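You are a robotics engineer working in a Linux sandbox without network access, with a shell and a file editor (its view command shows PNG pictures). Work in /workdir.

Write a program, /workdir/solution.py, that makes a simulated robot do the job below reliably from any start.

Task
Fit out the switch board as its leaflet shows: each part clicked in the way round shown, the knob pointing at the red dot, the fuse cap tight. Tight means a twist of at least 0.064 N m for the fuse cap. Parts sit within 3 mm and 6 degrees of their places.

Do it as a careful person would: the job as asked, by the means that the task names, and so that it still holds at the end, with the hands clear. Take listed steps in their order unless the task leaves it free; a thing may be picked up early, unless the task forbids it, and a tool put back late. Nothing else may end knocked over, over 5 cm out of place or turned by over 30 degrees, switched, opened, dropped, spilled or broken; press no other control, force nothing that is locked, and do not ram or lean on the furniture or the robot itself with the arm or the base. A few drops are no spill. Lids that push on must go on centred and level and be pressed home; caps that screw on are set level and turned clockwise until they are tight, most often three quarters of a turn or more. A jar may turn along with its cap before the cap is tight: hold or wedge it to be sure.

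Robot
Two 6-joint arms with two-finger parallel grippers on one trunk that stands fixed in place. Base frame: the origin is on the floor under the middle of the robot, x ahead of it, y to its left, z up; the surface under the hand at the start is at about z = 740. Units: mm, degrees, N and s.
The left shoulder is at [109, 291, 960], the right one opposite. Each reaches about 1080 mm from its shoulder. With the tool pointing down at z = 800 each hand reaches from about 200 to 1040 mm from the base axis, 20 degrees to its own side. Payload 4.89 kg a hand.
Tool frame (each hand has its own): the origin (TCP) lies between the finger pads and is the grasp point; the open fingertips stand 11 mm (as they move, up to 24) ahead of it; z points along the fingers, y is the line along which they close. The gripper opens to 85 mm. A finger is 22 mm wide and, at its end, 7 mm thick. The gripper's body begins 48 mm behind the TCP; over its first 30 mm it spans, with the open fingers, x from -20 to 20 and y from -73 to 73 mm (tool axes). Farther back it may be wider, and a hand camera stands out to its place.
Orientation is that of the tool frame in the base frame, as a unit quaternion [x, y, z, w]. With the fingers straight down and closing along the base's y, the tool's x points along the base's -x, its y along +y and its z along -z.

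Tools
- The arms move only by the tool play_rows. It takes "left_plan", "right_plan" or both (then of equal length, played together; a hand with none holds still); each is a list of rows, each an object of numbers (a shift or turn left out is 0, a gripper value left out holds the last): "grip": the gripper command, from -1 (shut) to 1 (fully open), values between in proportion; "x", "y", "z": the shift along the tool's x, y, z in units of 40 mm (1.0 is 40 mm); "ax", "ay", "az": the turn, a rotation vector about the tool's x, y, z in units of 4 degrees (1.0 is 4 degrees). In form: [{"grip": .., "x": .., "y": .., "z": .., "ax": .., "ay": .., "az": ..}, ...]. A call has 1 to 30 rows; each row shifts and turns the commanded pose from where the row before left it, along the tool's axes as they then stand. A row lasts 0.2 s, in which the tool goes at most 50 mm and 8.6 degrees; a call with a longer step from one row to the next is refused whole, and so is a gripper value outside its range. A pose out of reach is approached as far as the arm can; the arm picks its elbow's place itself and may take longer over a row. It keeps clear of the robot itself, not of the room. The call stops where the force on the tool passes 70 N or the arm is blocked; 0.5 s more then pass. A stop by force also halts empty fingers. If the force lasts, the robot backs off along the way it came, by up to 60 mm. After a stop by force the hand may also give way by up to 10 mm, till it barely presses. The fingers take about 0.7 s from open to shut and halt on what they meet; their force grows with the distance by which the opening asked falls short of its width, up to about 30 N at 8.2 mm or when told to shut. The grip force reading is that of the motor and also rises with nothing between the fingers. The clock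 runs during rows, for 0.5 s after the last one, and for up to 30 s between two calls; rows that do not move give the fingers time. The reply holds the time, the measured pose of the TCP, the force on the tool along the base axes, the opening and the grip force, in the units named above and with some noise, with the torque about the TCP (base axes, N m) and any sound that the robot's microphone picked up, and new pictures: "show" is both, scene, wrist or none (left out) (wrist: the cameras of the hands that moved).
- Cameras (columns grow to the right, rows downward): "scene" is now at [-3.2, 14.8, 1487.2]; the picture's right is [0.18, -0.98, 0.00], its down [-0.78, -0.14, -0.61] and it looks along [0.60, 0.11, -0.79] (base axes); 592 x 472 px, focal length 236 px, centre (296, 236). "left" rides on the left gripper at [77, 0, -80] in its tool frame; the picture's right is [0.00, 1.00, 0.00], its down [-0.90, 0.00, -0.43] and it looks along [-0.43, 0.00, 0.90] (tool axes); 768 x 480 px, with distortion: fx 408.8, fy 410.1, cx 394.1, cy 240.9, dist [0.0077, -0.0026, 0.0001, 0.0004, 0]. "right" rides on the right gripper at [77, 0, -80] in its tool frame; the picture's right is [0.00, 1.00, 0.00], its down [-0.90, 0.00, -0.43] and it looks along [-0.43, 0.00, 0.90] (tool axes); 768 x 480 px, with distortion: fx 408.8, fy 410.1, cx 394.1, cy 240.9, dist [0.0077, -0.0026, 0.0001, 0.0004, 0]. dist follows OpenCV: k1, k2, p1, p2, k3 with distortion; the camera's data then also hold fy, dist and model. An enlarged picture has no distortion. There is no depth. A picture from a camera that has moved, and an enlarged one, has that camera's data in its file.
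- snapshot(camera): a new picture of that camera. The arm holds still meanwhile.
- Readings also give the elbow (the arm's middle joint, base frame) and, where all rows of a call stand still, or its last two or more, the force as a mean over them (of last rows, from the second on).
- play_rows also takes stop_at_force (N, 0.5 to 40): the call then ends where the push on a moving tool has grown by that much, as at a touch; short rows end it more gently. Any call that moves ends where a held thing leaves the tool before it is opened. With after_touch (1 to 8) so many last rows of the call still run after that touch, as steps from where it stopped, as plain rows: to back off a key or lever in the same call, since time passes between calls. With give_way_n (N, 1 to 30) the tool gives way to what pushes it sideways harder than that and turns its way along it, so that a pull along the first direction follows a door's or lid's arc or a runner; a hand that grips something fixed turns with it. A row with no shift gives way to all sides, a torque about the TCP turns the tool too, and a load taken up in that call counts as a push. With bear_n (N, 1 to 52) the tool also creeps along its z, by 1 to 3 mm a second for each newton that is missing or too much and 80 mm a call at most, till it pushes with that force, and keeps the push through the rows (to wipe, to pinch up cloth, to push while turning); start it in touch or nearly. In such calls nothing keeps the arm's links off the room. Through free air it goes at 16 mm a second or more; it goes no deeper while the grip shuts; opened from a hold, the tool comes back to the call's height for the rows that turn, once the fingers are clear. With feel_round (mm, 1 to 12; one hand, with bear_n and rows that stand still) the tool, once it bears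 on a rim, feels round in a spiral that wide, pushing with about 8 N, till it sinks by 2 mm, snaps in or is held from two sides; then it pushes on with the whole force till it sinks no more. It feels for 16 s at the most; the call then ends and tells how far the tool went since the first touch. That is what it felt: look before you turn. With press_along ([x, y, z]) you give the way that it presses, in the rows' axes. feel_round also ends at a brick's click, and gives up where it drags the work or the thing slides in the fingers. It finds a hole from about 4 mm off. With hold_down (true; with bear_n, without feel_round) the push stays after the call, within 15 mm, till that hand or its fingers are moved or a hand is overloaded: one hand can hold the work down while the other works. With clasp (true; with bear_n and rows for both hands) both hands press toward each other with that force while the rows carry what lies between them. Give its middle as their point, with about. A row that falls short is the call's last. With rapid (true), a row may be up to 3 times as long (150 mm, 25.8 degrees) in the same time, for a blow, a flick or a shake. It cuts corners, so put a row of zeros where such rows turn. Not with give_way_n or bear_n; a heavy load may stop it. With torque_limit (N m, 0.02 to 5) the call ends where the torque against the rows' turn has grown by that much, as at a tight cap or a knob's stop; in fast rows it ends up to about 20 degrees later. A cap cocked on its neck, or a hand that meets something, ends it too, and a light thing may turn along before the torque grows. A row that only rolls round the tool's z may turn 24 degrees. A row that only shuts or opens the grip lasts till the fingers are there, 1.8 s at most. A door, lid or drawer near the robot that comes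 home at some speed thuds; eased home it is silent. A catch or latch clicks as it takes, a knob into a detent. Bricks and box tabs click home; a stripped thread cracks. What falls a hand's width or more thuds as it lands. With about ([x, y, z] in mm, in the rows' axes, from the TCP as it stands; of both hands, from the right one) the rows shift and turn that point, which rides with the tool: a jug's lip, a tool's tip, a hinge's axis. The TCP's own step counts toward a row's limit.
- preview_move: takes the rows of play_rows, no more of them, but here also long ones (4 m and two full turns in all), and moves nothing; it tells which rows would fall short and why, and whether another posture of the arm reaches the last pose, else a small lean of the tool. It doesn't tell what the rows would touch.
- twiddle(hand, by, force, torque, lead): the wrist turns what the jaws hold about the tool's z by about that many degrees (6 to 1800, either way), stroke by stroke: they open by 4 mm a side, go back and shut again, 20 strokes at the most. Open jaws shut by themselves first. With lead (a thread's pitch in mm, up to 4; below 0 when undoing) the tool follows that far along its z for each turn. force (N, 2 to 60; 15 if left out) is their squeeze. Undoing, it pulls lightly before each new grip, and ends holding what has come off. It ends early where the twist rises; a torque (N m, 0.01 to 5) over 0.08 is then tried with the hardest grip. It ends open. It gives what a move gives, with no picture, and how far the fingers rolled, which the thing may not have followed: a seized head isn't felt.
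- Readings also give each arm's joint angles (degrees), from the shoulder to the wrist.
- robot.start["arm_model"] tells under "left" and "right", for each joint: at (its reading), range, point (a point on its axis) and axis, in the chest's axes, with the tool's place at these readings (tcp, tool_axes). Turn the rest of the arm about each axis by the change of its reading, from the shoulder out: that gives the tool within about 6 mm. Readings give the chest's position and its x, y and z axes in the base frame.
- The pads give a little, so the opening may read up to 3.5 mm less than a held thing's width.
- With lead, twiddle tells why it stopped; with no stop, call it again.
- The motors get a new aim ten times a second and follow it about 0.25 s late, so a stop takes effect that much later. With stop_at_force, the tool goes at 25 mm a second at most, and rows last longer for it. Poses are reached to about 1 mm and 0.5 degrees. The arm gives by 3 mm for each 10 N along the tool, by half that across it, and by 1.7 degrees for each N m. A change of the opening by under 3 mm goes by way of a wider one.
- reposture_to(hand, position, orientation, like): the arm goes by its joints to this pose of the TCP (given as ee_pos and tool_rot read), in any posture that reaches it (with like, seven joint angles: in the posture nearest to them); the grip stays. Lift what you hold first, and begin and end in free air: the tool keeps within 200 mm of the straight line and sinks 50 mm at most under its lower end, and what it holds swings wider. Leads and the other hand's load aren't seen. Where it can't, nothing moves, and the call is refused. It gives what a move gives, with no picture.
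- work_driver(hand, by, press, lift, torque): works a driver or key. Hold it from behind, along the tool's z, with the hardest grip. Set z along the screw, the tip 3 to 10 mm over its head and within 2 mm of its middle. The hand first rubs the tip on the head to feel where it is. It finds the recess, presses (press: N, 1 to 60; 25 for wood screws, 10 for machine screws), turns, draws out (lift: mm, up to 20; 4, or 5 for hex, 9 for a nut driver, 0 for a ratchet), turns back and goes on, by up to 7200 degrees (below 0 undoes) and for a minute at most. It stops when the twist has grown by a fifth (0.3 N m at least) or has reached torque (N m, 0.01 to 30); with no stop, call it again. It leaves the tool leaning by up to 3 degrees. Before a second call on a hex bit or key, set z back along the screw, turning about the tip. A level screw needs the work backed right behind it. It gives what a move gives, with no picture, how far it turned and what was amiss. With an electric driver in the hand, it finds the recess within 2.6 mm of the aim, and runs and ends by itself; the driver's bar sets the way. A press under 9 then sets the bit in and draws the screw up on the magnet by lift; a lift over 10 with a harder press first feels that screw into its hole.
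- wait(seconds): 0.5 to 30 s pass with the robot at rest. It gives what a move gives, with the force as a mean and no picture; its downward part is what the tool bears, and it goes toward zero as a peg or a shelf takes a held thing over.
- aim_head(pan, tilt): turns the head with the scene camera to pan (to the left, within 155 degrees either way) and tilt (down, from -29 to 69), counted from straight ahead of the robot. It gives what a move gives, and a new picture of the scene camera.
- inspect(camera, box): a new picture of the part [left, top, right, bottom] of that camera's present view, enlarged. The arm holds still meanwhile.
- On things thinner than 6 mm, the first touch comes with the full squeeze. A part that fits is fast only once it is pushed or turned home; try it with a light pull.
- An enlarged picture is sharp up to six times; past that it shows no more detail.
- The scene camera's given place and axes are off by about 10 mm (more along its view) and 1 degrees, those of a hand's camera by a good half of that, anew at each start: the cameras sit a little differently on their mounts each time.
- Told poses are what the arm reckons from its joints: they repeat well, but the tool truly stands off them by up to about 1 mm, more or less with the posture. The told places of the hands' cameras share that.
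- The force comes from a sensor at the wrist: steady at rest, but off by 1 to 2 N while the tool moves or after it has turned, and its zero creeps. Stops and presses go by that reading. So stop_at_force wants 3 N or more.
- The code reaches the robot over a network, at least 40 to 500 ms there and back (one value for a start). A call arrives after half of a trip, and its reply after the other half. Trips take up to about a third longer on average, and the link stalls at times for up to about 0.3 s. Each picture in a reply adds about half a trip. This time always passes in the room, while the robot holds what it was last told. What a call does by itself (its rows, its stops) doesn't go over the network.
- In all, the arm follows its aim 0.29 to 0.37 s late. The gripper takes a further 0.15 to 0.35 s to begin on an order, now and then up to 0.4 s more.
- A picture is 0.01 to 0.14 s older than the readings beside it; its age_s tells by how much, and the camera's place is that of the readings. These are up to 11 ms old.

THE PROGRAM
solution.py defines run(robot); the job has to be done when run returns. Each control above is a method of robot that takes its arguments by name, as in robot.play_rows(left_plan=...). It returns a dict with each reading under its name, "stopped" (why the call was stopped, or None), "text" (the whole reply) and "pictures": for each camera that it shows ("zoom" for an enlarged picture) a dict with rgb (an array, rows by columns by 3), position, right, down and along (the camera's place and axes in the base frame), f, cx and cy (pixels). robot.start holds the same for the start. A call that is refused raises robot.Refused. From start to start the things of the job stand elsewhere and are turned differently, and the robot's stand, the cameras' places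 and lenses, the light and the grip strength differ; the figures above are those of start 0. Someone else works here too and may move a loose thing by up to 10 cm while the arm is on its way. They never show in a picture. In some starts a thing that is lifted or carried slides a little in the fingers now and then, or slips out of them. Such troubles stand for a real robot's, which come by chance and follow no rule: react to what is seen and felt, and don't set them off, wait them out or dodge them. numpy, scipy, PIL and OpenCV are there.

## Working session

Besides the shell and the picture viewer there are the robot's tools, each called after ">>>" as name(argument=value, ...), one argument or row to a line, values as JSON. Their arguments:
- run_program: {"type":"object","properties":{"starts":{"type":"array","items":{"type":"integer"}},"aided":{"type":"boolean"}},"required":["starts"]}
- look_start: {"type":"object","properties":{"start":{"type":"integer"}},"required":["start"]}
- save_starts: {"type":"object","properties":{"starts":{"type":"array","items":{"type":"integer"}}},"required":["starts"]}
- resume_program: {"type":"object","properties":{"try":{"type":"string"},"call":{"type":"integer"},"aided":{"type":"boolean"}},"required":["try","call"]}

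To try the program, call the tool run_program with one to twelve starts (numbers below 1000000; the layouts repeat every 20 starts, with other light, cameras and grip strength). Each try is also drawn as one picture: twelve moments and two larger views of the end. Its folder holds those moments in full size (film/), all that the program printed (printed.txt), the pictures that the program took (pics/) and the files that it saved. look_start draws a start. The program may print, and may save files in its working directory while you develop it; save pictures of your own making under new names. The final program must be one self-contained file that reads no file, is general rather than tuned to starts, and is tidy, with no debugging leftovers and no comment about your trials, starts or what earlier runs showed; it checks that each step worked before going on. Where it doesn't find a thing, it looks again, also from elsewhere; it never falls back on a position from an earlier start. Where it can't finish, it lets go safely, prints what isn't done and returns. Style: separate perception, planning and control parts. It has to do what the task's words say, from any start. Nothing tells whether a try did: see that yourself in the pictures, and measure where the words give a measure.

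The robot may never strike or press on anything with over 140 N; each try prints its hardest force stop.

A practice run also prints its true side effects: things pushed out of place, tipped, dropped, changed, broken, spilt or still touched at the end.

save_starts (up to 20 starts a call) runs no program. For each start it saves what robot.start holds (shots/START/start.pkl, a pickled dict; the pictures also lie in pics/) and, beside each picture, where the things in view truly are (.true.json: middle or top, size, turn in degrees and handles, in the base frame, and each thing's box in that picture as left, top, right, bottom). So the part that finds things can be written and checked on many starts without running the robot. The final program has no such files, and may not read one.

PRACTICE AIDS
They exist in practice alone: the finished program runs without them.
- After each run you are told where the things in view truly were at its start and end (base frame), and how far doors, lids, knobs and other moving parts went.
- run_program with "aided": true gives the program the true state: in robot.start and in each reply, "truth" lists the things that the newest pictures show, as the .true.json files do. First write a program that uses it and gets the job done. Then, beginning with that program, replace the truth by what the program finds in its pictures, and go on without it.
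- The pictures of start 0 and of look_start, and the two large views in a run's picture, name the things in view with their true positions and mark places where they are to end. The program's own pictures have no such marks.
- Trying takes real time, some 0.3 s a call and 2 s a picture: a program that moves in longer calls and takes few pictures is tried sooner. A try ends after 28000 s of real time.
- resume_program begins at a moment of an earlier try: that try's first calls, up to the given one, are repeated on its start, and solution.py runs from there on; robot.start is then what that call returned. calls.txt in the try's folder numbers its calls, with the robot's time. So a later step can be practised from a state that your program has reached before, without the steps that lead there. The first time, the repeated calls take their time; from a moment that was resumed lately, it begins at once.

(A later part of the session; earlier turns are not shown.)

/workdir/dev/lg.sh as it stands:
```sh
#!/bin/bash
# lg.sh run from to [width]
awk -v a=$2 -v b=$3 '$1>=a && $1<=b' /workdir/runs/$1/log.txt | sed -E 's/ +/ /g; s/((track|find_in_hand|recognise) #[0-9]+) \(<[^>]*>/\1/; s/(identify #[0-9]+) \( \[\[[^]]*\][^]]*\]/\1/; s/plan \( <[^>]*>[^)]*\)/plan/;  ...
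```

```bash
cd /workdir && cat dev/src/40_planning.py dev/src/50_control.py
```

```text
# =============================================================================
# Planning
# =============================================================================

LEFT, RIGHT = 1, -1
DOWN = frame(pitch=180)
EYE = np.array([77.0, 0.0, -80.0])          # the hand camera, in the tool frame
GAZE = unit(np.array([-0.55, 0.0, 0.835]))  # the middle of what it sees past the fingers
TRAVEL_HEIGHT = TABLE + 102                 # clear of everything but the leaflet
HOVER = 45.0                                # how far back from a grasp the hand takes its last look
RELEASE = 7.0                               # how much the fingers open to let go
SLANTS = (0, 8, -8, 14, -14)                # of the pads, for a thing that is hard to get at


def hand_pose(position, yaw=0.0, pitch=0.0):
    return frame(position, yaw, pitch) @ DOWN


def looking_at(point, yaw=0.0, pitch=0.0, distance=0.0):
    """The tool's pose that has a point in the middle of the view."""
    return hand_pose(point, yaw, pitch) @ shift(*(-EYE - distance * GAZE))


def rest_pose(side):
    return hand_pose((380, side * 640, TABLE + 260), side * 30)


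def survey_poses(side, turn):
    """Poses from which a hand sees its half of the table; they differ from turn to turn."""
    across, yaw = ((0, 0), (60, 25), (-60, -25))[turn % 3]
    return [looking_at((x, side * 280 + y + across, TABLE + 410), yaw, pitch)
            for x, y, pitch in ((610, 160, 17), (760, 110, 0), (720, 0, 17), (500, -20, 17), (390, 90, 17))]


class Posture:
    """How an arm stands, elbow up, when it holds its tool at a pose."""

    def __init__(self, side, tool):
        shoulder, wrist = np.array([60, side * 420, 960]), carry(tool, (0, 0, -242))
        span = np.linalg.norm((wrist - shoulder)[:2])
        self.heading = bearing(wrist - shoulder) + side * np.degrees(np.arcsin(min(1, 133.9 / span)))
        ahead = np.array([np.cos(np.radians(self.heading)), np.sin(np.radians(self.heading)), 0])
        across = np.cross(UP, ahead)
        link = unit(np.cross(tool[:3, 2], across))
        inner = wrist - 100 * link
        self.roll = bearing([-link @ tool[:3, 0], -link @ tool[:3, 1]])
        self.joints = np.array([wrist, inner, inner + side * 65 * across, inner + side * 130 * across])
        # How far it is from being stretched out, folded up, at the trunk or at the other arm.
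        self.spare = min(817 - np.linalg.norm(inner + side * 133.9 * across - shoulder),
                         (inner - shoulder) @ ahead - 140, self.joints[:, 0].min() - 180,
                         10 * (side * self.heading + 58))
        self.cramped = tool[2, 2] > -0.6 and 55 < self.roll < 135     # the camera at the forearm

    @property
    def easy(self):
        return self.spare > 10 and abs(self.roll) < 168 and not self.cramped


@functools.lru_cache(maxsize=None)
def hand_hull(opening):
    """Balls (x, y, z, radius) that cover the fingers, the gripper and its camera."""
    balls = [(80, y, -100, 25) for y in (-10, 10)] + [(-42, 0, z, 25) for z in (-98, -115)]
    balls += [(0, 0, z, 45) for z in (-115, -150, -185)] + [(0, y, -72, 27) for y in range(-50, 51, 25)]
    for solid, spacing in zip(finger_solids(opening), itertools.cycle((3.5, 4, 9, 12))):
        back, front = solid.rings
        ring = np.vstack([front, *(along_edge(a, b, spacing) for a, b in zip(front, np.roll(front, 1, 0)))])
        for z in np.arange(front[0, 2], back[0, 2], -1.5 * spacing):
            balls += [(x, y, z, 0) for x, y, _ in ring]
    return np.array(balls, float)


def swept_balls(side, tool, opening, load=None):
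    """The centres and radii of balls round the wrist, the hand and what it holds."""
    balls = hand_hull(round(opening))
    if load:
        balls = np.vstack([balls, np.pad(carry(load.pose, load.kind.shape.points[::8]), ((0, 0), (0, 1)))])
    joints = Posture(side, tool).joints
    return np.vstack([carry(tool, balls[:, :3]), joints]), np.r_[balls[:, 3], np.full(len(joints), 65)]


def clearance(centres, radii, things, enough=20.0):
    """The least gap between some balls and the things, as far as it is under `enough`."""
    least = enough
    for thing in things:
        near = np.linalg.norm(centres - thing.middle, axis=1) < thing.kind.shape.radius + radii + least
        if near.any():
            least = min(least, (thing.distance(centres[near]) - radii[near]).min())
    return least


def raised(side, tool, opening, load=None, extra=0.0):
    """A pose lifted until the hand and its load are at the height of travel."""
    centres, radii = swept_balls(side, tool, opening, load)
    return shift(z=max(0, TRAVEL_HEIGHT + extra - (centres[:, 2] - radii).min())) @ tool


def straight_way(side, start, goal, stride):
    """Poses, a row apart, on a straight line; the tool rolls the way that its joint allows."""
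    ends = []
    for pose in (start, goal):
        lean = unit(np.cross(-UP, pose[:3, 2])) * angle_between(-UP, pose[:3, 2])
        posture = Posture(side, pose)
        about = posture.heading + posture.roll
        yaw = bearing(-(motion(np.r_[0, 0, 0, -lean]) @ pose)[:3, 0])
        ends.append(np.r_[pose[:3, 3], lean, about + wrap(yaw - about)])
    change = ends[1] - ends[0]
    count = int(max(np.linalg.norm(change[:3]) / stride, (np.linalg.norm(change[3:6]) + abs(change[6])) / 8)) + 1
    return [motion(x[:6]) @ frame(yaw=x[6]) @ DOWN for x in np.linspace(*ends, count + 1)[1:]]


def plan_route(side, start, goal, opening, load, obstacles):
    """Poses that lead up, across and down to a goal, round the leaflet; None if there is no way."""
    for extra, back in sorted(itertools.product((0, 50, 120, 200), (0, 120, 240)), key=sum):
        stops = [raised(side, pose, opening, load, extra) for pose in (start, goal)]
        if back:
            limit = max(stop[0, 3] for stop in stops) - back
            stops[1:1] = [shift(x=min(0, limit - stop[0, 3])) @ stop for stop in stops]
        across = [pose for a, b in zip(stops, stops[1:]) for pose in straight_way(side, a, b, 45)]
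        gaps = [clearance(*swept_balls(side, pose, opening, load), obstacles) for pose in (stops[0], *across)]
        if min(gaps) >= min(12, gaps[0], gaps[-1]) - 1 and all(Posture(side, pose).spare > -5 for pose in across):
            up, down = (straight_way(side, a, b, 35) if apart(a, b)[0] > 0 else []
                        for a, b in ((start, stops[0]), (stops[-1], goal)))
            return up + across + down
    return None


def viewpoints(side, point, distance, obstacles):
    """Up to three poses, well apart, from which a hand sees a point."""
    poses = []
    heading = Posture(side, hand_pose(point)).heading / 2
    for yaw, pitch in ((-70, 20), (0, -12), (70, 20)):
        options = [looking_at(point, heading + yaw * share, pitch - lean, distance)
                   for lean in (0, 12, 24) for share in (1, 0.6)]
        poses += [pose for pose in options if Posture(side, pose).easy
                  and clearance(*swept_balls(side, pose, 85), obstacles, 30) >= 30][:1]
    return poses


@functools.lru_cache(maxsize=None)
def grasps(kind, slants):
    """The sides from which a thing can be held: their grips, costs, and the tool's poses in its frame."""
    grips, costs, holds = zip(*(
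        (grip, grip.cost + abs(slant) / 3,
         hand_pose(grip.point, yaw, pitch) @ frame(roll=slant) @ shift(z=-fingertip_reach(grip.width)))
        for grip in kind.grips for yaw in grip.yaws for pitch in range(-180, 180, 15) for slant in slants))
    return grips, np.array(costs), np.array(holds)


def grip_offsets(grip):
    """The (cost, shift of the tool, room between the fingers) of a grip's variants, best first."""
    return sorted(((0.35 * (grip.depths[0] - depth + abs(aside)) + price, shift(aside, 0, depth), room)
                   for depth in grip.depths for aside in (0, 4, -4, 8, -8)
                   for room, price in ((12, 0), (6, 0.7))), key=lambda offset: offset[0])


def leaning_cost(ups):
    """The cost of a tool's lean, from where "up" lies in its own axes."""
    tilt = np.degrees(np.arccos(np.clip(-ups[..., 2], -1, 1)))
    return np.where(tilt < 65, tilt / 15 + (tilt / 30) ** 2 + 8 * np.abs(ups[..., 1]), np.inf)


def rolling_cost(a, b):
    return abs(a.roll - b.roll) / 250 + max(0, abs(b.roll) - 130) / 60


def approachable(side, tool, obstacles):
    """Whether the arm and the gripper's body, if not the fingers, get to about a pose."""
    hover = tool @ shift(z=-HOVER)
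    if not all(Posture(side, pose).easy for pose in (tool, hover, shift(z=50) @ hover)):
        return False
    centres, radii = swept_balls(side, tool, 0)
    return clearance(centres[radii > 0], radii[radii > 0], obstacles, 1) > -5


def crowding_cost(side, tool, openings, obstacles):
    """The cost of working at a pose with the fingers between two openings; infinite if it can't be."""
    balls = [swept_balls(side, tool, openings[0]), swept_balls(side, tool, openings[1]),
             swept_balls(side, tool @ shift(z=-HOVER), openings[1])]
    centres, radii = map(np.concatenate, zip(*balls))
    if clearance(centres, radii, obstacles, 1) < 0.6:
        return np.inf
    return 0.8 * (4 - clearance(centres + 2.5 * UP, radii, obstacles, 4))


@dataclass
class Transfer:
    """How a hand takes a thing, and where it will stand when the thing is at its goal."""
    thing: Thing
    side: int
    width: float
    opening: float
    hold: np.ndarray        # the tool's pose in the frame of the thing
    pick: np.ndarray
    place: np.ndarray


def plan_placing(side, tool, hold, width, goals, obstacles, bound=np.inf):
    """The cost and the tool's pose for the easiest of some goals of a held thing."""
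    places = goals @ hold
    costs = leaning_cost(places[:, 2, :3]) + np.linalg.norm(places[:, :3, 0] - tool[:3, 0], axis=1) / 50
    distances = np.linalg.norm(places[:, :3, 3] - tool[:3, 3], axis=1)
    costs += (distances - distances.min(initial=np.inf)) / 500
    easiest, start = (np.inf, None), Posture(side, tool)
    for i in np.argsort(costs)[:min(150, (costs < bound).sum())]:
        cost = costs[i] + rolling_cost(start, Posture(side, places[i]))
        if cost < bound - 0.2 and approachable(side, places[i], obstacles):
            cost += crowding_cost(side, places[i], (width, width + RELEASE), obstacles)
            if cost < bound:
                easiest, bound = (cost, places[i]), cost
    return easiest


def plan_transfer(thing, goals, hands, obstacles, slants=(0,), bound=25.0):
    """The easiest way for a hand, of {side: pose}, to bring a thing to one of the goals; or None.

    A hand that comes at a slant holds the thing by its edges, which is less exact.
    """
    grips, prices, holds = grasps(thing.kind, slants)
    placing = leaning_cost(np.unique(goals[:, 2, :3].round(2), axis=0) @ holds[:, :3, :3]).min(1, initial=np.inf)
    ways = {side: np.linalg.norm(pose[:3, 3] - thing.middle) / 500 - side * thing.middle[1] / 400
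            for side, pose in hands.items()}
    picks, options = thing.pose @ holds, []
    for side in hands:
        costs = leaning_cost(picks[:, 2, :3]) + prices + ways[side] - min(ways.values())
        start = Posture(side, hands[side])
        options += [(costs[i] + rolling_cost(start, Posture(side, picks[i])), side, i, picks[i])
                    for i in np.flatnonzero(costs + placing < bound)]
    easiest, effort = None, 2500
    for base, side, i, pick in sorted(options, key=lambda option: option[0] + placing[option[2]]):
        if base + placing[i] > bound - 0.2 or effort < 0:
            break
        width = grips[i].width
        for price, offset, room in grip_offsets(grips[i]) if approachable(side, pick, obstacles) else ():
            if base + price + placing[i] > bound - 0.2:
                break
            cost = base + price + crowding_cost(side, pick @ offset, (width, width + room), obstacles)
            effort -= 10 if easiest else 1
            if cost + placing[i] < bound:
                effort -= 10
                rest, place = plan_placing(side, pick, holds[i] @ offset, width, goals, obstacles, bound - cost)
                if place is not None:
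                    bound = cost + rest
                    easiest = Transfer(thing, side, width, width + room, holds[i] @ offset, pick @ offset, place)
    return easiest


def seats(step, board, height):
    """The poses, all alike, of a step's part at a height above its seat."""
    return np.array([board.pose @ step.seat @ frame((0, 0, height), turn) for turn in step.kind.turns])


def resting_places(kind, scene, pitch=0.0):
    """Poses on roomy places of the bare table: upright, or lying so that a hand can stand it up."""
    spots, things = [], [thing for thing in scene.obstacles() if thing.kind is not TABLE_TOP]
    points = np.array([point for point in scene.bare if point[0] > scene.area[0][0] + 70
                       and any(Posture(side, hand_pose(point + 100 * UP)).spare > 60 for side in (LEFT, RIGHT))])
    room = np.min([thing.distance(points + 8 * UP) for thing in things], axis=0)
    merit = np.minimum(room - kind.shape.radius, 60) - np.abs(points[:, 1]) / 10
    for i in np.argsort(-merit):
        if room[i] > kind.shape.radius + 10 and all(np.linalg.norm(points[i] - spot) > 50 for spot in spots):
            spots.append(points[i])

    def rightable(spot, yaw):
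        return any(approachable(side, hand_pose(spot + 25 * UP, yaw + turn, lean), things)
                   for side in (LEFT, RIGHT) for turn, lean in ((0, 45), (180, -45)))

    spins = kind.grips[0].yaws if pitch else (0,)
    rest = resting(kind.shape, pitch)
    return np.reshape([frame(spot, yaw) @ rest @ frame(yaw=spin)
                       for spot, yaw in itertools.product(spots[:10], range(0, 360, 30))
                       if not pitch or rightable(spot, yaw) for spin in spins], (-1, 4, 4))
# =============================================================================
# Control
# =============================================================================

WIDE_OPEN = 85.0
OVERRUN = 120.0     # how far a hand travels on before it notes a loss


class Setback(Exception):
    """Something did not go as planned, and calls for a new look, at a place or under the hand."""

    def __init__(self, reason, place=None, span=50.0):
        super().__init__(reason)
        self.place, self.span = place, span


class Arm:
    """An arm with its gripper and its camera."""

    def __init__(self, robot, side, sounds):
        self.robot, self.side, self.sounds = robot, side, sounds
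        self.name = "left" if side == LEFT else "right"
        self.camera = Camera()
        self.reply = robot.start
        self.load = None        # what it holds, in the tool frame
        self.width = 0.0        # and how wide that is
        self.squeezing = False
        picture = robot.start["pictures"][self.name]
        self.first_view = View(picture, self.camera, self.told, self.opening)

    @property
    def told(self):
        pose = shift(*self.reply[f"{self.name}_ee_pos"])
        pose[:3, :3] = Rotation.from_quat(self.reply[f"{self.name}_tool_rot"]).as_matrix()
        return pose

    @property
    def pose(self):
        return self.camera.level @ self.told

    @property
    def opening(self):
        return self.reply[f"{self.name}_opening"]

    @property
    def yaw(self):
        return bearing(-self.pose[:3, 0])

    @property
    def fingertips(self):
        return carry(self.pose, (0, 0, fingertip_reach(self.opening)))

    @property
    def held(self):
        return self.load and self.load.moved(self.pose)

    def note(self, reply):
        before, self.reply = self.fingertips, reply
        if self.load and abs(self.opening - self.width) > 4:
            name, self.width = self.load.kind.name, self.opening
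            self.load = self.load.moved(shift(z=12)) if self.opening > 3 else None
            back = before - self.fingertips
            raise Setback(f"the {name} slipped from the grip",
                          self.fingertips + unit(back) * min(np.linalg.norm(back), OVERRUN), span=180)

    def call(self, tool, **arguments):
        try:
            reply = getattr(self.robot, tool)(**arguments)
        except self.robot.Refused as refusal:
            raise Setback(f"{tool} was refused: {refusal}") from refusal
        for line in reply["text"].splitlines():
            if line.startswith("heard"):
                self.sounds += re.findall("snap|pop", line)
        return reply

    def play(self, rows, **options):
        """Plays rows; gives the reason why they were stopped, or None."""
        for first in range(0, len(rows), 30):
            self.note(self.call("play_rows", **{f"{self.name}_plan": rows[first:first + 30]}, **options))
            if self.reply["stopped"]:
                break
        return self.reply["stopped"]

    def rows(self, poses):
        rows = []
        for before, after in zip([self.pose, *poses], poses):
            step = inverse(before) @ after
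            values = np.r_[step[:3, 3] / 40, turn_of(step) / 4]
            rows.append(dict(zip(("x", "y", "z", "ax", "ay", "az"), values.tolist())))
        return rows

    def follow(self, poses, opening=None):
        """Goes through free air; tells whether it got to the end."""
        rows = self.rows(poses) + [{}]
        if opening is not None:
            rows[len(rows) // 3]["grip"] = grip_command(opening)
            self.squeezing = False
        stopped = self.play(rows)
        if stopped and "left the tool" not in stopped:
            raise Setback(f"the {self.name} arm was {stopped}")
        return not stopped

    def move(self, goal, stride=20.0):
        """Goes straight to a pose that is near."""
        for _ in range(3):
            if self.follow(straight_way(self.side, self.pose, goal, stride)):
                return
        raise Setback(f"the {self.name} arm keeps stopping")

    def feel(self, goal, force, stride=2.5):
        """Goes toward a pose until it meets a force; tells whether it met one."""
        poses = straight_way(self.side, self.pose, goal, stride)
        return bool(self.play(self.rows(poses), stop_at_force=force))

    def rub(self):
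        """Leans on what the tool touches and circles outward, so that a part on a rim drops in."""
        turns = np.linspace(0.3, 2.3, 28)
        self.play(self.rows([shift(*carry(frame(yaw=360 * turn), (min(7, 6 * turn), 0, -3))) @ self.pose
                             for turn in turns]))

    def wiggle(self):
        """Leans on the round part in hand and twists it to and fro, so that it slides off a chamfer."""
        self.play(self.rows([motion((0, 0, -4.5, 0, 0, 11 * np.sin(phase)), self.held.middle) @ self.pose
                             for phase in np.linspace(0, 6 * np.pi, 25)]))

    def back_off(self, distance):
        self.move(self.pose @ shift(z=-distance))

    def open_to(self, opening):
        self.squeezing = opening == 0
        self.play([{"grip": grip_command(opening)}])

    def grasp(self, thing, width):
        """Shuts the fingers on a thing, which they centre and square between them."""
        self.open_to(0)
        if not min(width - 2.5, 0.85 * width) < self.opening < width + 2.5:
            raise Setback(f"the fingers shut to {self.opening} mm on the {thing.kind.name}")
        self.load, self.width = thing, self.opening

    def release(self):
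        self.load = None
        self.open_to(self.opening + RELEASE)

    def screw(self, torque, lead):
        """Turns what is between the fingers clockwise; gives the angle, and whether it met the torque."""
        self.open_to(0)
        self.note(self.call("twiddle", hand=self.name, by=720, force=20, torque=torque, lead=lead))
        return abs(self.reply.get("fingers rolled", 0)), "torque asked" in (self.reply["stopped"] or "")

    def holds_twist(self, torque):
        """Whether what is between the fingers withstands a clockwise torque within a few degrees."""
        self.open_to(0)
        stopped = self.play([{"az": 0.3}] * 8, torque_limit=torque)
        self.release()
        return "torque" in (stopped or "")

    def look(self, thing=None):
        """A view of everything ahead, or enlarged round a thing."""
        first = self.first_view
        size, middle = first.size, first.size / 2
        if thing:
            point = carry(first.tool @ inverse(self.pose), thing.middle)
            zoom = np.clip(size[1] / first.scale(point) / (2 * thing.kind.shape.radius + 30), 1, 4)
            size = size / zoom
            middle = np.clip(first.project(point), size / 2, first.size - size / 2)
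        box = np.round(np.r_[middle - size / 2, middle + size / 2]).astype(int).tolist()
        picture = self.call("inspect", camera=self.name, box=box)["pictures"]["zoom"]
        return View(picture, self.camera, self.told, self.opening)


def grip_command(opening):
    return float(np.clip(2 * opening / WIDE_OPEN - 1, -1, 1))
```

```bash
cd /workdir && cat dev/src/20_catalogue.py; dev/lg.sh 039_start50 262 312 230
```

```text
# =============================================================================
# Catalogue: what the things look like, and where the leaflet puts them
# =============================================================================

BLACK, DARK, SLATE, GREY = (35, 35, 35), (75, 75, 77), (128, 128, 130), (168, 169, 172)
PALE, WHITE, METAL, BROWN = (205, 205, 200), (235, 235, 232), (150, 150, 148), (85, 72, 55)
RED, ORANGE, YELLOW = (175, 62, 56), (235, 135, 38), (225, 185, 45)
OCHRE, BRASS, BRONZE = (190, 152, 36), (190, 145, 40), (125, 95, 35)
MIRROR = None       # shows whatever is round it

TABLE = 740.0
MODULE_HEIGHT, MODULE_SUNK = 32.0, 22.0     # a module sinks into its slot up to its head
BASE_HEIGHT, PANEL_HEIGHT, SLOT_PITCH, ROW = 20.0, 57.0, 22.5, 35.0
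PLATE_HEIGHT, PLATE_BAR = 9.0, 23.6
TRAY_FLOOR, TRAY_RIM = 4.0, 14.0
PICTURE_PITCH = 101.3                       # across the leaflet
FUSE_STAND = shift(0, -95, TRAY_FLOOR)      # in the frame of its tray
ROUND = tuple(range(0, 360, 15))


@dataclass
class Grip:
    """A way to hold a thing."""
    point: tuple            # what lies between the pads
    yaws: tuple             # 0 closes along the thing's y
    width: float            # the most that the pads may meet
    depths: tuple           # how far the fingertips may pass the point, best first
    cost: float = 0.0


@dataclass(eq=False)
class Kind:
    """A sort of thing.  Its frame has the origin under its middle and z up."""
    name: str
    shape: Shape
    grips: tuple = ()
    turns: tuple = (0,)     # the turns about z that leave it the same


@dataclass(eq=False)
class Thing:
    kind: Kind
    pose: np.ndarray
    score: float = 1.0
    checked: bool = False   # seen from close by

    @property
    def middle(self):
        return carry(self.pose, self.kind.shape.middle)

    @property
    def tilt(self):
        return angle_between(self.pose[:3, 2], UP)

    def moved(self, pose):
        return Thing(self.kind, pose @ self.pose)

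    def distance(self, points):
        return self.kind.shape.distance(carry(inverse(self.pose), points))

    def hides(self, points, eye):
        back = inverse(self.pose)
        return self.kind.shape.hides(carry(back, points), carry(back, eye))


def bevelled(colour, width, length, low, high, bevel, tilt=np.eye(4)):
    """A block with a bevel round its top, which may slope."""
    brim = carry(shift(z=high) @ tilt, rectangle(width, length, -bevel))
    top = carry(shift(z=high) @ tilt, rectangle(width - 2 * bevel, length - 2 * bevel, 0))
    return Solid(colour, brim * [1, 1, 0] + [0, 0, low], brim, top)


def drum(colour, diameter, low, high, bevel=0.0):
    rings = [circle(diameter, low), circle(diameter, high - bevel)]
    return Solid(colour, *rings, *([circle(diameter - 2 * bevel, high)] if bevel else []))


def module(name, units, solids=(), marks=(), turns=(0,), colour=DARK, bevel=1.0):
    width = units * SLOT_PITCH - 0.5
    body = Solid(PALE, rectangle(width - 6.5, 36, 0), rectangle(width - 2.5, 40, 2),
                 rectangle(width - 2.5, 40, MODULE_SUNK))
    head = bevelled(colour, width, 45, MODULE_SUNK, MODULE_HEIGHT, bevel)
    screws = [(BRASS, carry(frame((0, side * 20.1, 11), roll=-side * 90), circle(6, 0)))
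              for side in (1, -1)]
    depths = (11, 7, 4, 1)
    grips = (Grip((0, 0, 27), (0, 180), 45, depths), Grip((0, 0, 11), (0, 180), 45, depths[1:], cost=5),
             *(Grip((0, y, 27), (90, 270), width, depths, cost=3 + abs(y) / 6) for y in (-12, 0, 12)))
    return Kind(name, Shape([body, head, *solids], [*screws, *marks]), grips, turns)


def rocker_module(name, colour):
    tilt = frame(roll=-4.5)
    bar = carry(shift(z=34.75) @ tilt, rectangle(8, 3, 0, y=-11.75))
    return module(name, 1, [bevelled(colour, 17, 36, 31.9, 34.65, 0.8, tilt)], [(WHITE, bar)])


def regulator_module():
    dots = [(RED, 90, 5.6), (WHITE, 30, 1.6), (WHITE, -30, 2.0), (WHITE, -90, 2.5),
            (WHITE, -150, 3.0), (WHITE, 150, 3.4)]
    return module("fan regulator", 2, [drum(METAL, 6.2, 32, 41, 1)],
                  [(colour, carry(frame(yaw=angle), circle(size, 32.1, x=18)))
                   for colour, angle, size in dots])


def socket_module():
    holes = [(7.8, 0, 11), (4.6, 9.4, -1), (4.6, -9.4, -1), (5.6, 9.4, -10), (5.6, -9.4, -10)]
    return module("socket module", 2, marks=[(SLATE, rectangle(38.7, 39, 32.1))]
                  + [(BLACK, circle(size, 32.15, x, y)) for size, x, y in holes])


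def plate_shape():
    rim = 80 - 2 * ROW + PLATE_BAR / 2
    bars = [(200, PLATE_BAR, 0, 0), (200, rim, 0, 80 - rim / 2), (200, rim, 0, rim / 2 - 80),
            (32, 160, 84, 0), (32, 160, -84, 0)]
    return Shape([bevelled(BLACK, width, length, 0, PLATE_HEIGHT, 1.2).moved(shift(x, y))
                  for width, length, x, y in bars], spacing=4)


def tray_shape(width, fittings=()):
    walls = [block(WHITE, width, 4, 0, TRAY_RIM, y=s * 138) for s in (1, -1)]
    walls += [block(WHITE, 4, 280, 0, TRAY_RIM, x=s * (width / 2 - 2)) for s in (1, -1)]
    return Shape([block(WHITE, width, 280, 0, TRAY_FLOOR), *walls, *fittings], spacing=6)


def leaflet_shape():
    """A sheet of four by three pictures that leans back on a stand."""
    sheet = frame((0, -96.5, 1), roll=62)
    board = Solid(WHITE, *(carry(sheet, rectangle(420, 300, z, y=150)) for z in (-2, 0)))
    stand = Solid(GREY, rectangle(400, 180, 0, y=6), rectangle(400, 2, 200, y=16))
    cells = [(WHITE, carry(sheet, rectangle(100.5, 85, 0.1, column * PICTURE_PITCH, y)))
             for column in (-1.5, -0.5, 0.5, 1.5) for y in (50, 136, 222)]
    return Shape([board, stand], cells, spacing=20)


SWITCH = rocker_module("light switch", DARK)
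POWER = rocker_module("power switch", RED)
HOLDER = module("fuse holder", 1, [drum(BRASS, 12.1, 32, 38)], bevel=0.4, marks=[
    (YELLOW, rectangle(15.8, 4.2, 32.1, y=-16.5)), (BLACK, circle(8, 38.05))])
LAMP = module("indicator lamp", 1, [bevelled(ORANGE, 14, 26, 31.9, 34, 1)], turns=(0, 180))
BLANK = module("blank module", 1, turns=(0, 180), colour=GREY)
REGULATOR, SOCKET = regulator_module(), socket_module()
NARROW, WIDE = (SWITCH, POWER, HOLDER, LAMP, BLANK), (REGULATOR, SOCKET)

PLATE = Kind("face plate", plate_shape(), tuple(
    Grip((x, 0, 7), (0, 180), PLATE_BAR, (9.5, 6, 4, 2), abs(x) / 9) for x in (0, 36, -36)), (0, 180))
FUSE = Kind("fuse", Shape([drum(METAL, 6.3, 0, 6), drum(PALE, 6.1, 6, 26), drum(METAL, 6.3, 26, 32, 0.5)],
                          [(MIRROR, circle(5.3, 32.05))], spacing=1),
            tuple(Grip((0, 0, z), ROUND, 6.2, (8, 5, 2.2, 0.4), (24 - z) / 16) for z in (24, 8)), ROUND)
CAP = Kind("fuse cap", Shape([drum(OCHRE, 19.15, 0, 18, 1)], [
    (OCHRE, circle(17.15, 18.05)), (BRONZE, circle(12.6, -0.05)[::-1])]),
    (Grip((0, 0, 10), ROUND, 18.6, (7.5, 5, 2, -1.5)),), ROUND)
KNOB = Kind("regulator knob", Shape([drum(METAL, 27.1, 0, 15, 1)], [
    (PALE, circle(25.1, 15.05)), (RED, rectangle(2.2, 10.2, 15.2, y=7)),
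    (SLATE, circle(8.8, -0.05)[::-1])]), (Grip((0, 0, 9), ROUND, 26.9, (7, 4.5, 1.5, -2)),))

MODULE_TRAY = Kind("module tray", tray_shape(240), turns=(0, 180))
PLATE_TRAY = Kind("plate tray", tray_shape(250, [
    block(WHITE, 8, 138, 0, 16, -78, 40), block(WHITE, 8, 138, 0, 16, 78, 40),
    block(WHITE, 22, 22, 0, 17, 0, -95)]))
LEAFLET = Kind("leaflet", leaflet_shape())
TABLE_TOP = Kind("table", Shape([block(PALE, 2400, 2400, -40, 0)], spacing=400))
WALL = Kind("wall", Shape([block(PALE, 400, 2400, 0, 1000, x=300)], spacing=400))  # from the leaflet

# The leaflet's steps 2 to 6 as (kind, column, row), with the panel's arrow along +y.
SLOTS = [(SWITCH, -2.5, 1), (SWITCH, -1.5, 1), (SWITCH, -0.5, 1), (SWITCH, 0.5, 1),
         (REGULATOR, 2, 1), (LAMP, -1.5, -1), (HOLDER, -2.5, -1), (POWER, -0.5, -1),
         (BLANK, 2.5, -1), (SOCKET, 1, -1)]


@dataclass(eq=False)
class Step:
    """The fitting of one part."""
    kind: Kind
    seat: np.ndarray        # its pose in the frame of the panel
    mouth: float            # how far above its seat it begins to enter
    caught: float           # how far above its seat it may be let go
    force: float            # with which it is pressed home
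    clicks: bool = True


def leaflet_steps():
    steps = [Step(kind, shift(column * SLOT_PITCH, row * ROW, PANEL_HEIGHT - MODULE_SUNK),
                  mouth=MODULE_SUNK, caught=17.5, force=22) for kind, column, row in SLOTS]
    seats = {step.kind: step.seat for step in steps}
    return steps + [
        Step(PLATE, shift(z=PANEL_HEIGHT), mouth=18, caught=19, force=15),
        Step(FUSE, seats[HOLDER] @ shift(z=14), mouth=24, caught=19, force=5, clicks=False),
        Step(CAP, seats[HOLDER] @ shift(z=35.2), mouth=3, caught=4, force=5, clicks=False),
        Step(KNOB, seats[REGULATOR] @ shift(z=32.3), mouth=9, caught=5.5, force=12)]


STEPS = leaflet_steps()


@functools.lru_cache(maxsize=None)
def board_after(count):
    """The panel with the parts of the first steps on it."""
    solids = [bevelled(BROWN, 260, 200, 0, BASE_HEIGHT, 1), block(PALE, 186, 146, BASE_HEIGHT, PANEL_HEIGHT)]
    marks = [(YELLOW, np.array([[-9, 82, 0], [9, 82, 0], [0, 96, 0]]) + (BASE_HEIGHT + 0.1) * UP)]
    marks += [(BLACK, rectangle(SLOT_PITCH * (1 + (kind in WIDE)) - 2.3, 40.7, PANEL_HEIGHT + 0.05,
                                column * SLOT_PITCH, row * ROW)) for kind, column, row in SLOTS[count:]]
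    for step in STEPS[:count]:
        solids += [solid.moved(step.seat) for solid in step.kind.shape.solids]
        marks += [(colour, carry(step.seat, polygon)) for colour, polygon in step.kind.shape.marks]
    return Kind("mounting panel", Shape(solids, marks, spacing=4))


def fingertip_reach(opening):
    """How far the fingertips stand ahead of the TCP."""
    return np.interp(opening, [0, 6, 20, 30, 45, 60, 70, 85],
                     [23.8, 24.1, 24.1, 23.6, 21.9, 18.9, 16.3, 11.0])


def finger_solids(opening):
    """Pads, fingers and links in the tool frame."""
    tip, solids = fingertip_reach(opening), []
    for side in (1, -1):
        for width, inner, outer, front, back in ((22.4, -0.2, 7.4, 0, 38), (16, 0, 14.5, 5, 40),
                                                 (28, 0, 24, 38, 50), (36, 0, 36, 44, 75)):
            solids.append(block(BLACK, width, outer - inner, tip - back, tip - front,
                                y=side * (opening + inner + outer) / 2))
    return solids
266 find_parts #42 -> (<regulator knob [536.1 -78.7 740. ] y-208.1 t0.0 s0.96> <fuse [ 684.6 -227.4 744. ] y-89.9 t0.0 s0.55>) TRUE {('fuse cap', (506.0, -253.0, 749.0), 127.0, 0), ('white fuse', (685.0, -228.0, 760.0), -101.0, 0)
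266 >> fit_part ( fuse)
266 plan -> (T(fuse s-1 w6.2 o18.2 [[ 684.7 -227.4 784.1] y60.1 t0.0] [[743.5 129.1 848.2] y59.4 t0.1]) True) 
268 recognise #43 v59) -> <fuse [ 685.6 -227.3 744. ] y-93.9 t0.0 s0.57> TRUE white fuse d[ 0.6 0.7 -0. ] y-101.0 t0 chkTrue 
268 plan -> (T(fuse s-1 w6.2 o18.2 [[ 685.6 -227.3 784.1] y56.1 t0.0] [[743.5 129.1 848.2] y59.4 t0.1]) True) 
270 feel (R [[ 685.6 -227.3 784.1] y56.1 t0.0] 5) -> False at [ 0.1 -0. -0.4] [-0.1 0.1 -0. ] F[0.3, -0.1, 0.7] 
271 grasp (R <fuse [ 0.1 -0. 39.7] y-210.0 t180.0 s1.00> 6.20) -> None 6.5 
272 DROP 2 20
273 SETBACK the fuse slipped from the grip [ 688.5 -209.1 794.8]
273 >> recover ( )
280 find_parts #44 -> (<regulator knob [536.1 -78.7 740. ] y-208.2 t0.0 s0.98> <fuse [ 683. -213.6 747.2] y83.5 t90.0 s0.57>) TRUE {('fuse cap', (506.0, -253.0, 749.0), 127.0, 0), ('white fuse', (686.0, -198.0, 747.0), 177.0, 90),
280 >> fit_part ( fuse)
280 >> inspect ( <fuse [ 683. -213.6 747.2] y83.5 t90.0 s0.57> 0.42)
286 find_parts #45 -> (<fuse [ 684.6 -227.4 744. ] y-89.9 t0.0 s0.55>) TRUE {('fuse cap', (506.0, -253.0, 749.0), 127.0, 0), ('white fuse', (686.0, -198.0, 747.0), 177.0, 90), ('fuse holder', (743.0, 129.0, 794.0), -91.0, 0)} cpu1
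286 plan -> (T(fuse s-1 w6.2 o18.2 [[ 684.7 -227.4 784.1] y60.1 t0.0] [[743.5 129.1 848.2] y59.4 t0.1]) True) 
288 recognise #46 v66) -> <fuse [ 681.3 -234.6 744. ] y-99.6 t0.0 s0.34> TRUE white fuse d[ -4.7 -36.6 13. ] y177.0 t90 chkTrue 
288 plan -> (T(fuse s-1 w6.2 o18.2 [[ 681.3 -234.6 784.1] y65.4 t0.0] [[743.5 129.1 848.2] y59.4 t0.1]) True) 
290 feel (R [[ 681.3 -234.6 784.1] y65.4 t0.0] 5) -> False at [0.3 0. 0.9] [-0.1 0.2 -0.1] F[-0.6, -0.8, -0.8] 
291 SETBACK the fingers shut to 0.0 mm on the fuse
291 >> recover ( )
299 find_parts #47 -> (<regulator knob [536. -78.8 740. ] y-207.7 t0.0 s0.96> <fuse [ 683.3 -214.1 747.2] y84.7 t90.0 s0.64>) TRUE {('fuse cap', (506.0, -253.0, 749.0), 127.0, 0), ('white fuse', (686.0, -198.0, 747.0), 177.0, 90),
299 >> fit_part ( fuse)
299 >> inspect ( <fuse [ 683.3 -214.1 747.2] y84.7 t90.0 s0.64> 0.42)
305 find_parts #48 -> (<fuse [ 684.6 -227.4 744. ] y-89.9 t0.0 s0.55>) TRUE {('fuse cap', (506.0, -253.0, 749.0), 127.0, 0), ('white fuse', (686.0, -198.0, 747.0), 177.0, 90), ('fuse holder', (743.0, 129.0, 794.0), -91.0, 0)} 
305 plan -> (T(fuse s-1 w6.2 o18.2 [[ 684.7 -227.4 784.1] y60.1 t0.0] [[743.5 129.1 848.2] y59.4 t0.1]) True) 
307 recognise #49 v73) -> <fuse [ 681.2 -234.6 744. ] y-99.7 t0.0 s0.37> TRUE white fuse d[ -4.8 -36.6 13. ] y177.0 t90 chkTrue 
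307 plan -> (T(fuse s-1 w6.2 o18.2 [[ 681.2 -234.6 784.1] y65.3 t0.0] [[743.5 129.1 848.2] y59.4 t0.1]) True) 
309 feel (R [[ 681.2 -234.6 784.1] y65.3 t0.0] 5) -> False at [ 0.1 -0.3 0.6] [-0.3 -0. -0.1] F[0.6, 1.2, 0.1] 
310 SETBACK the fingers shut to 0.0 mm on the fuse
310 >> recover ( )
```

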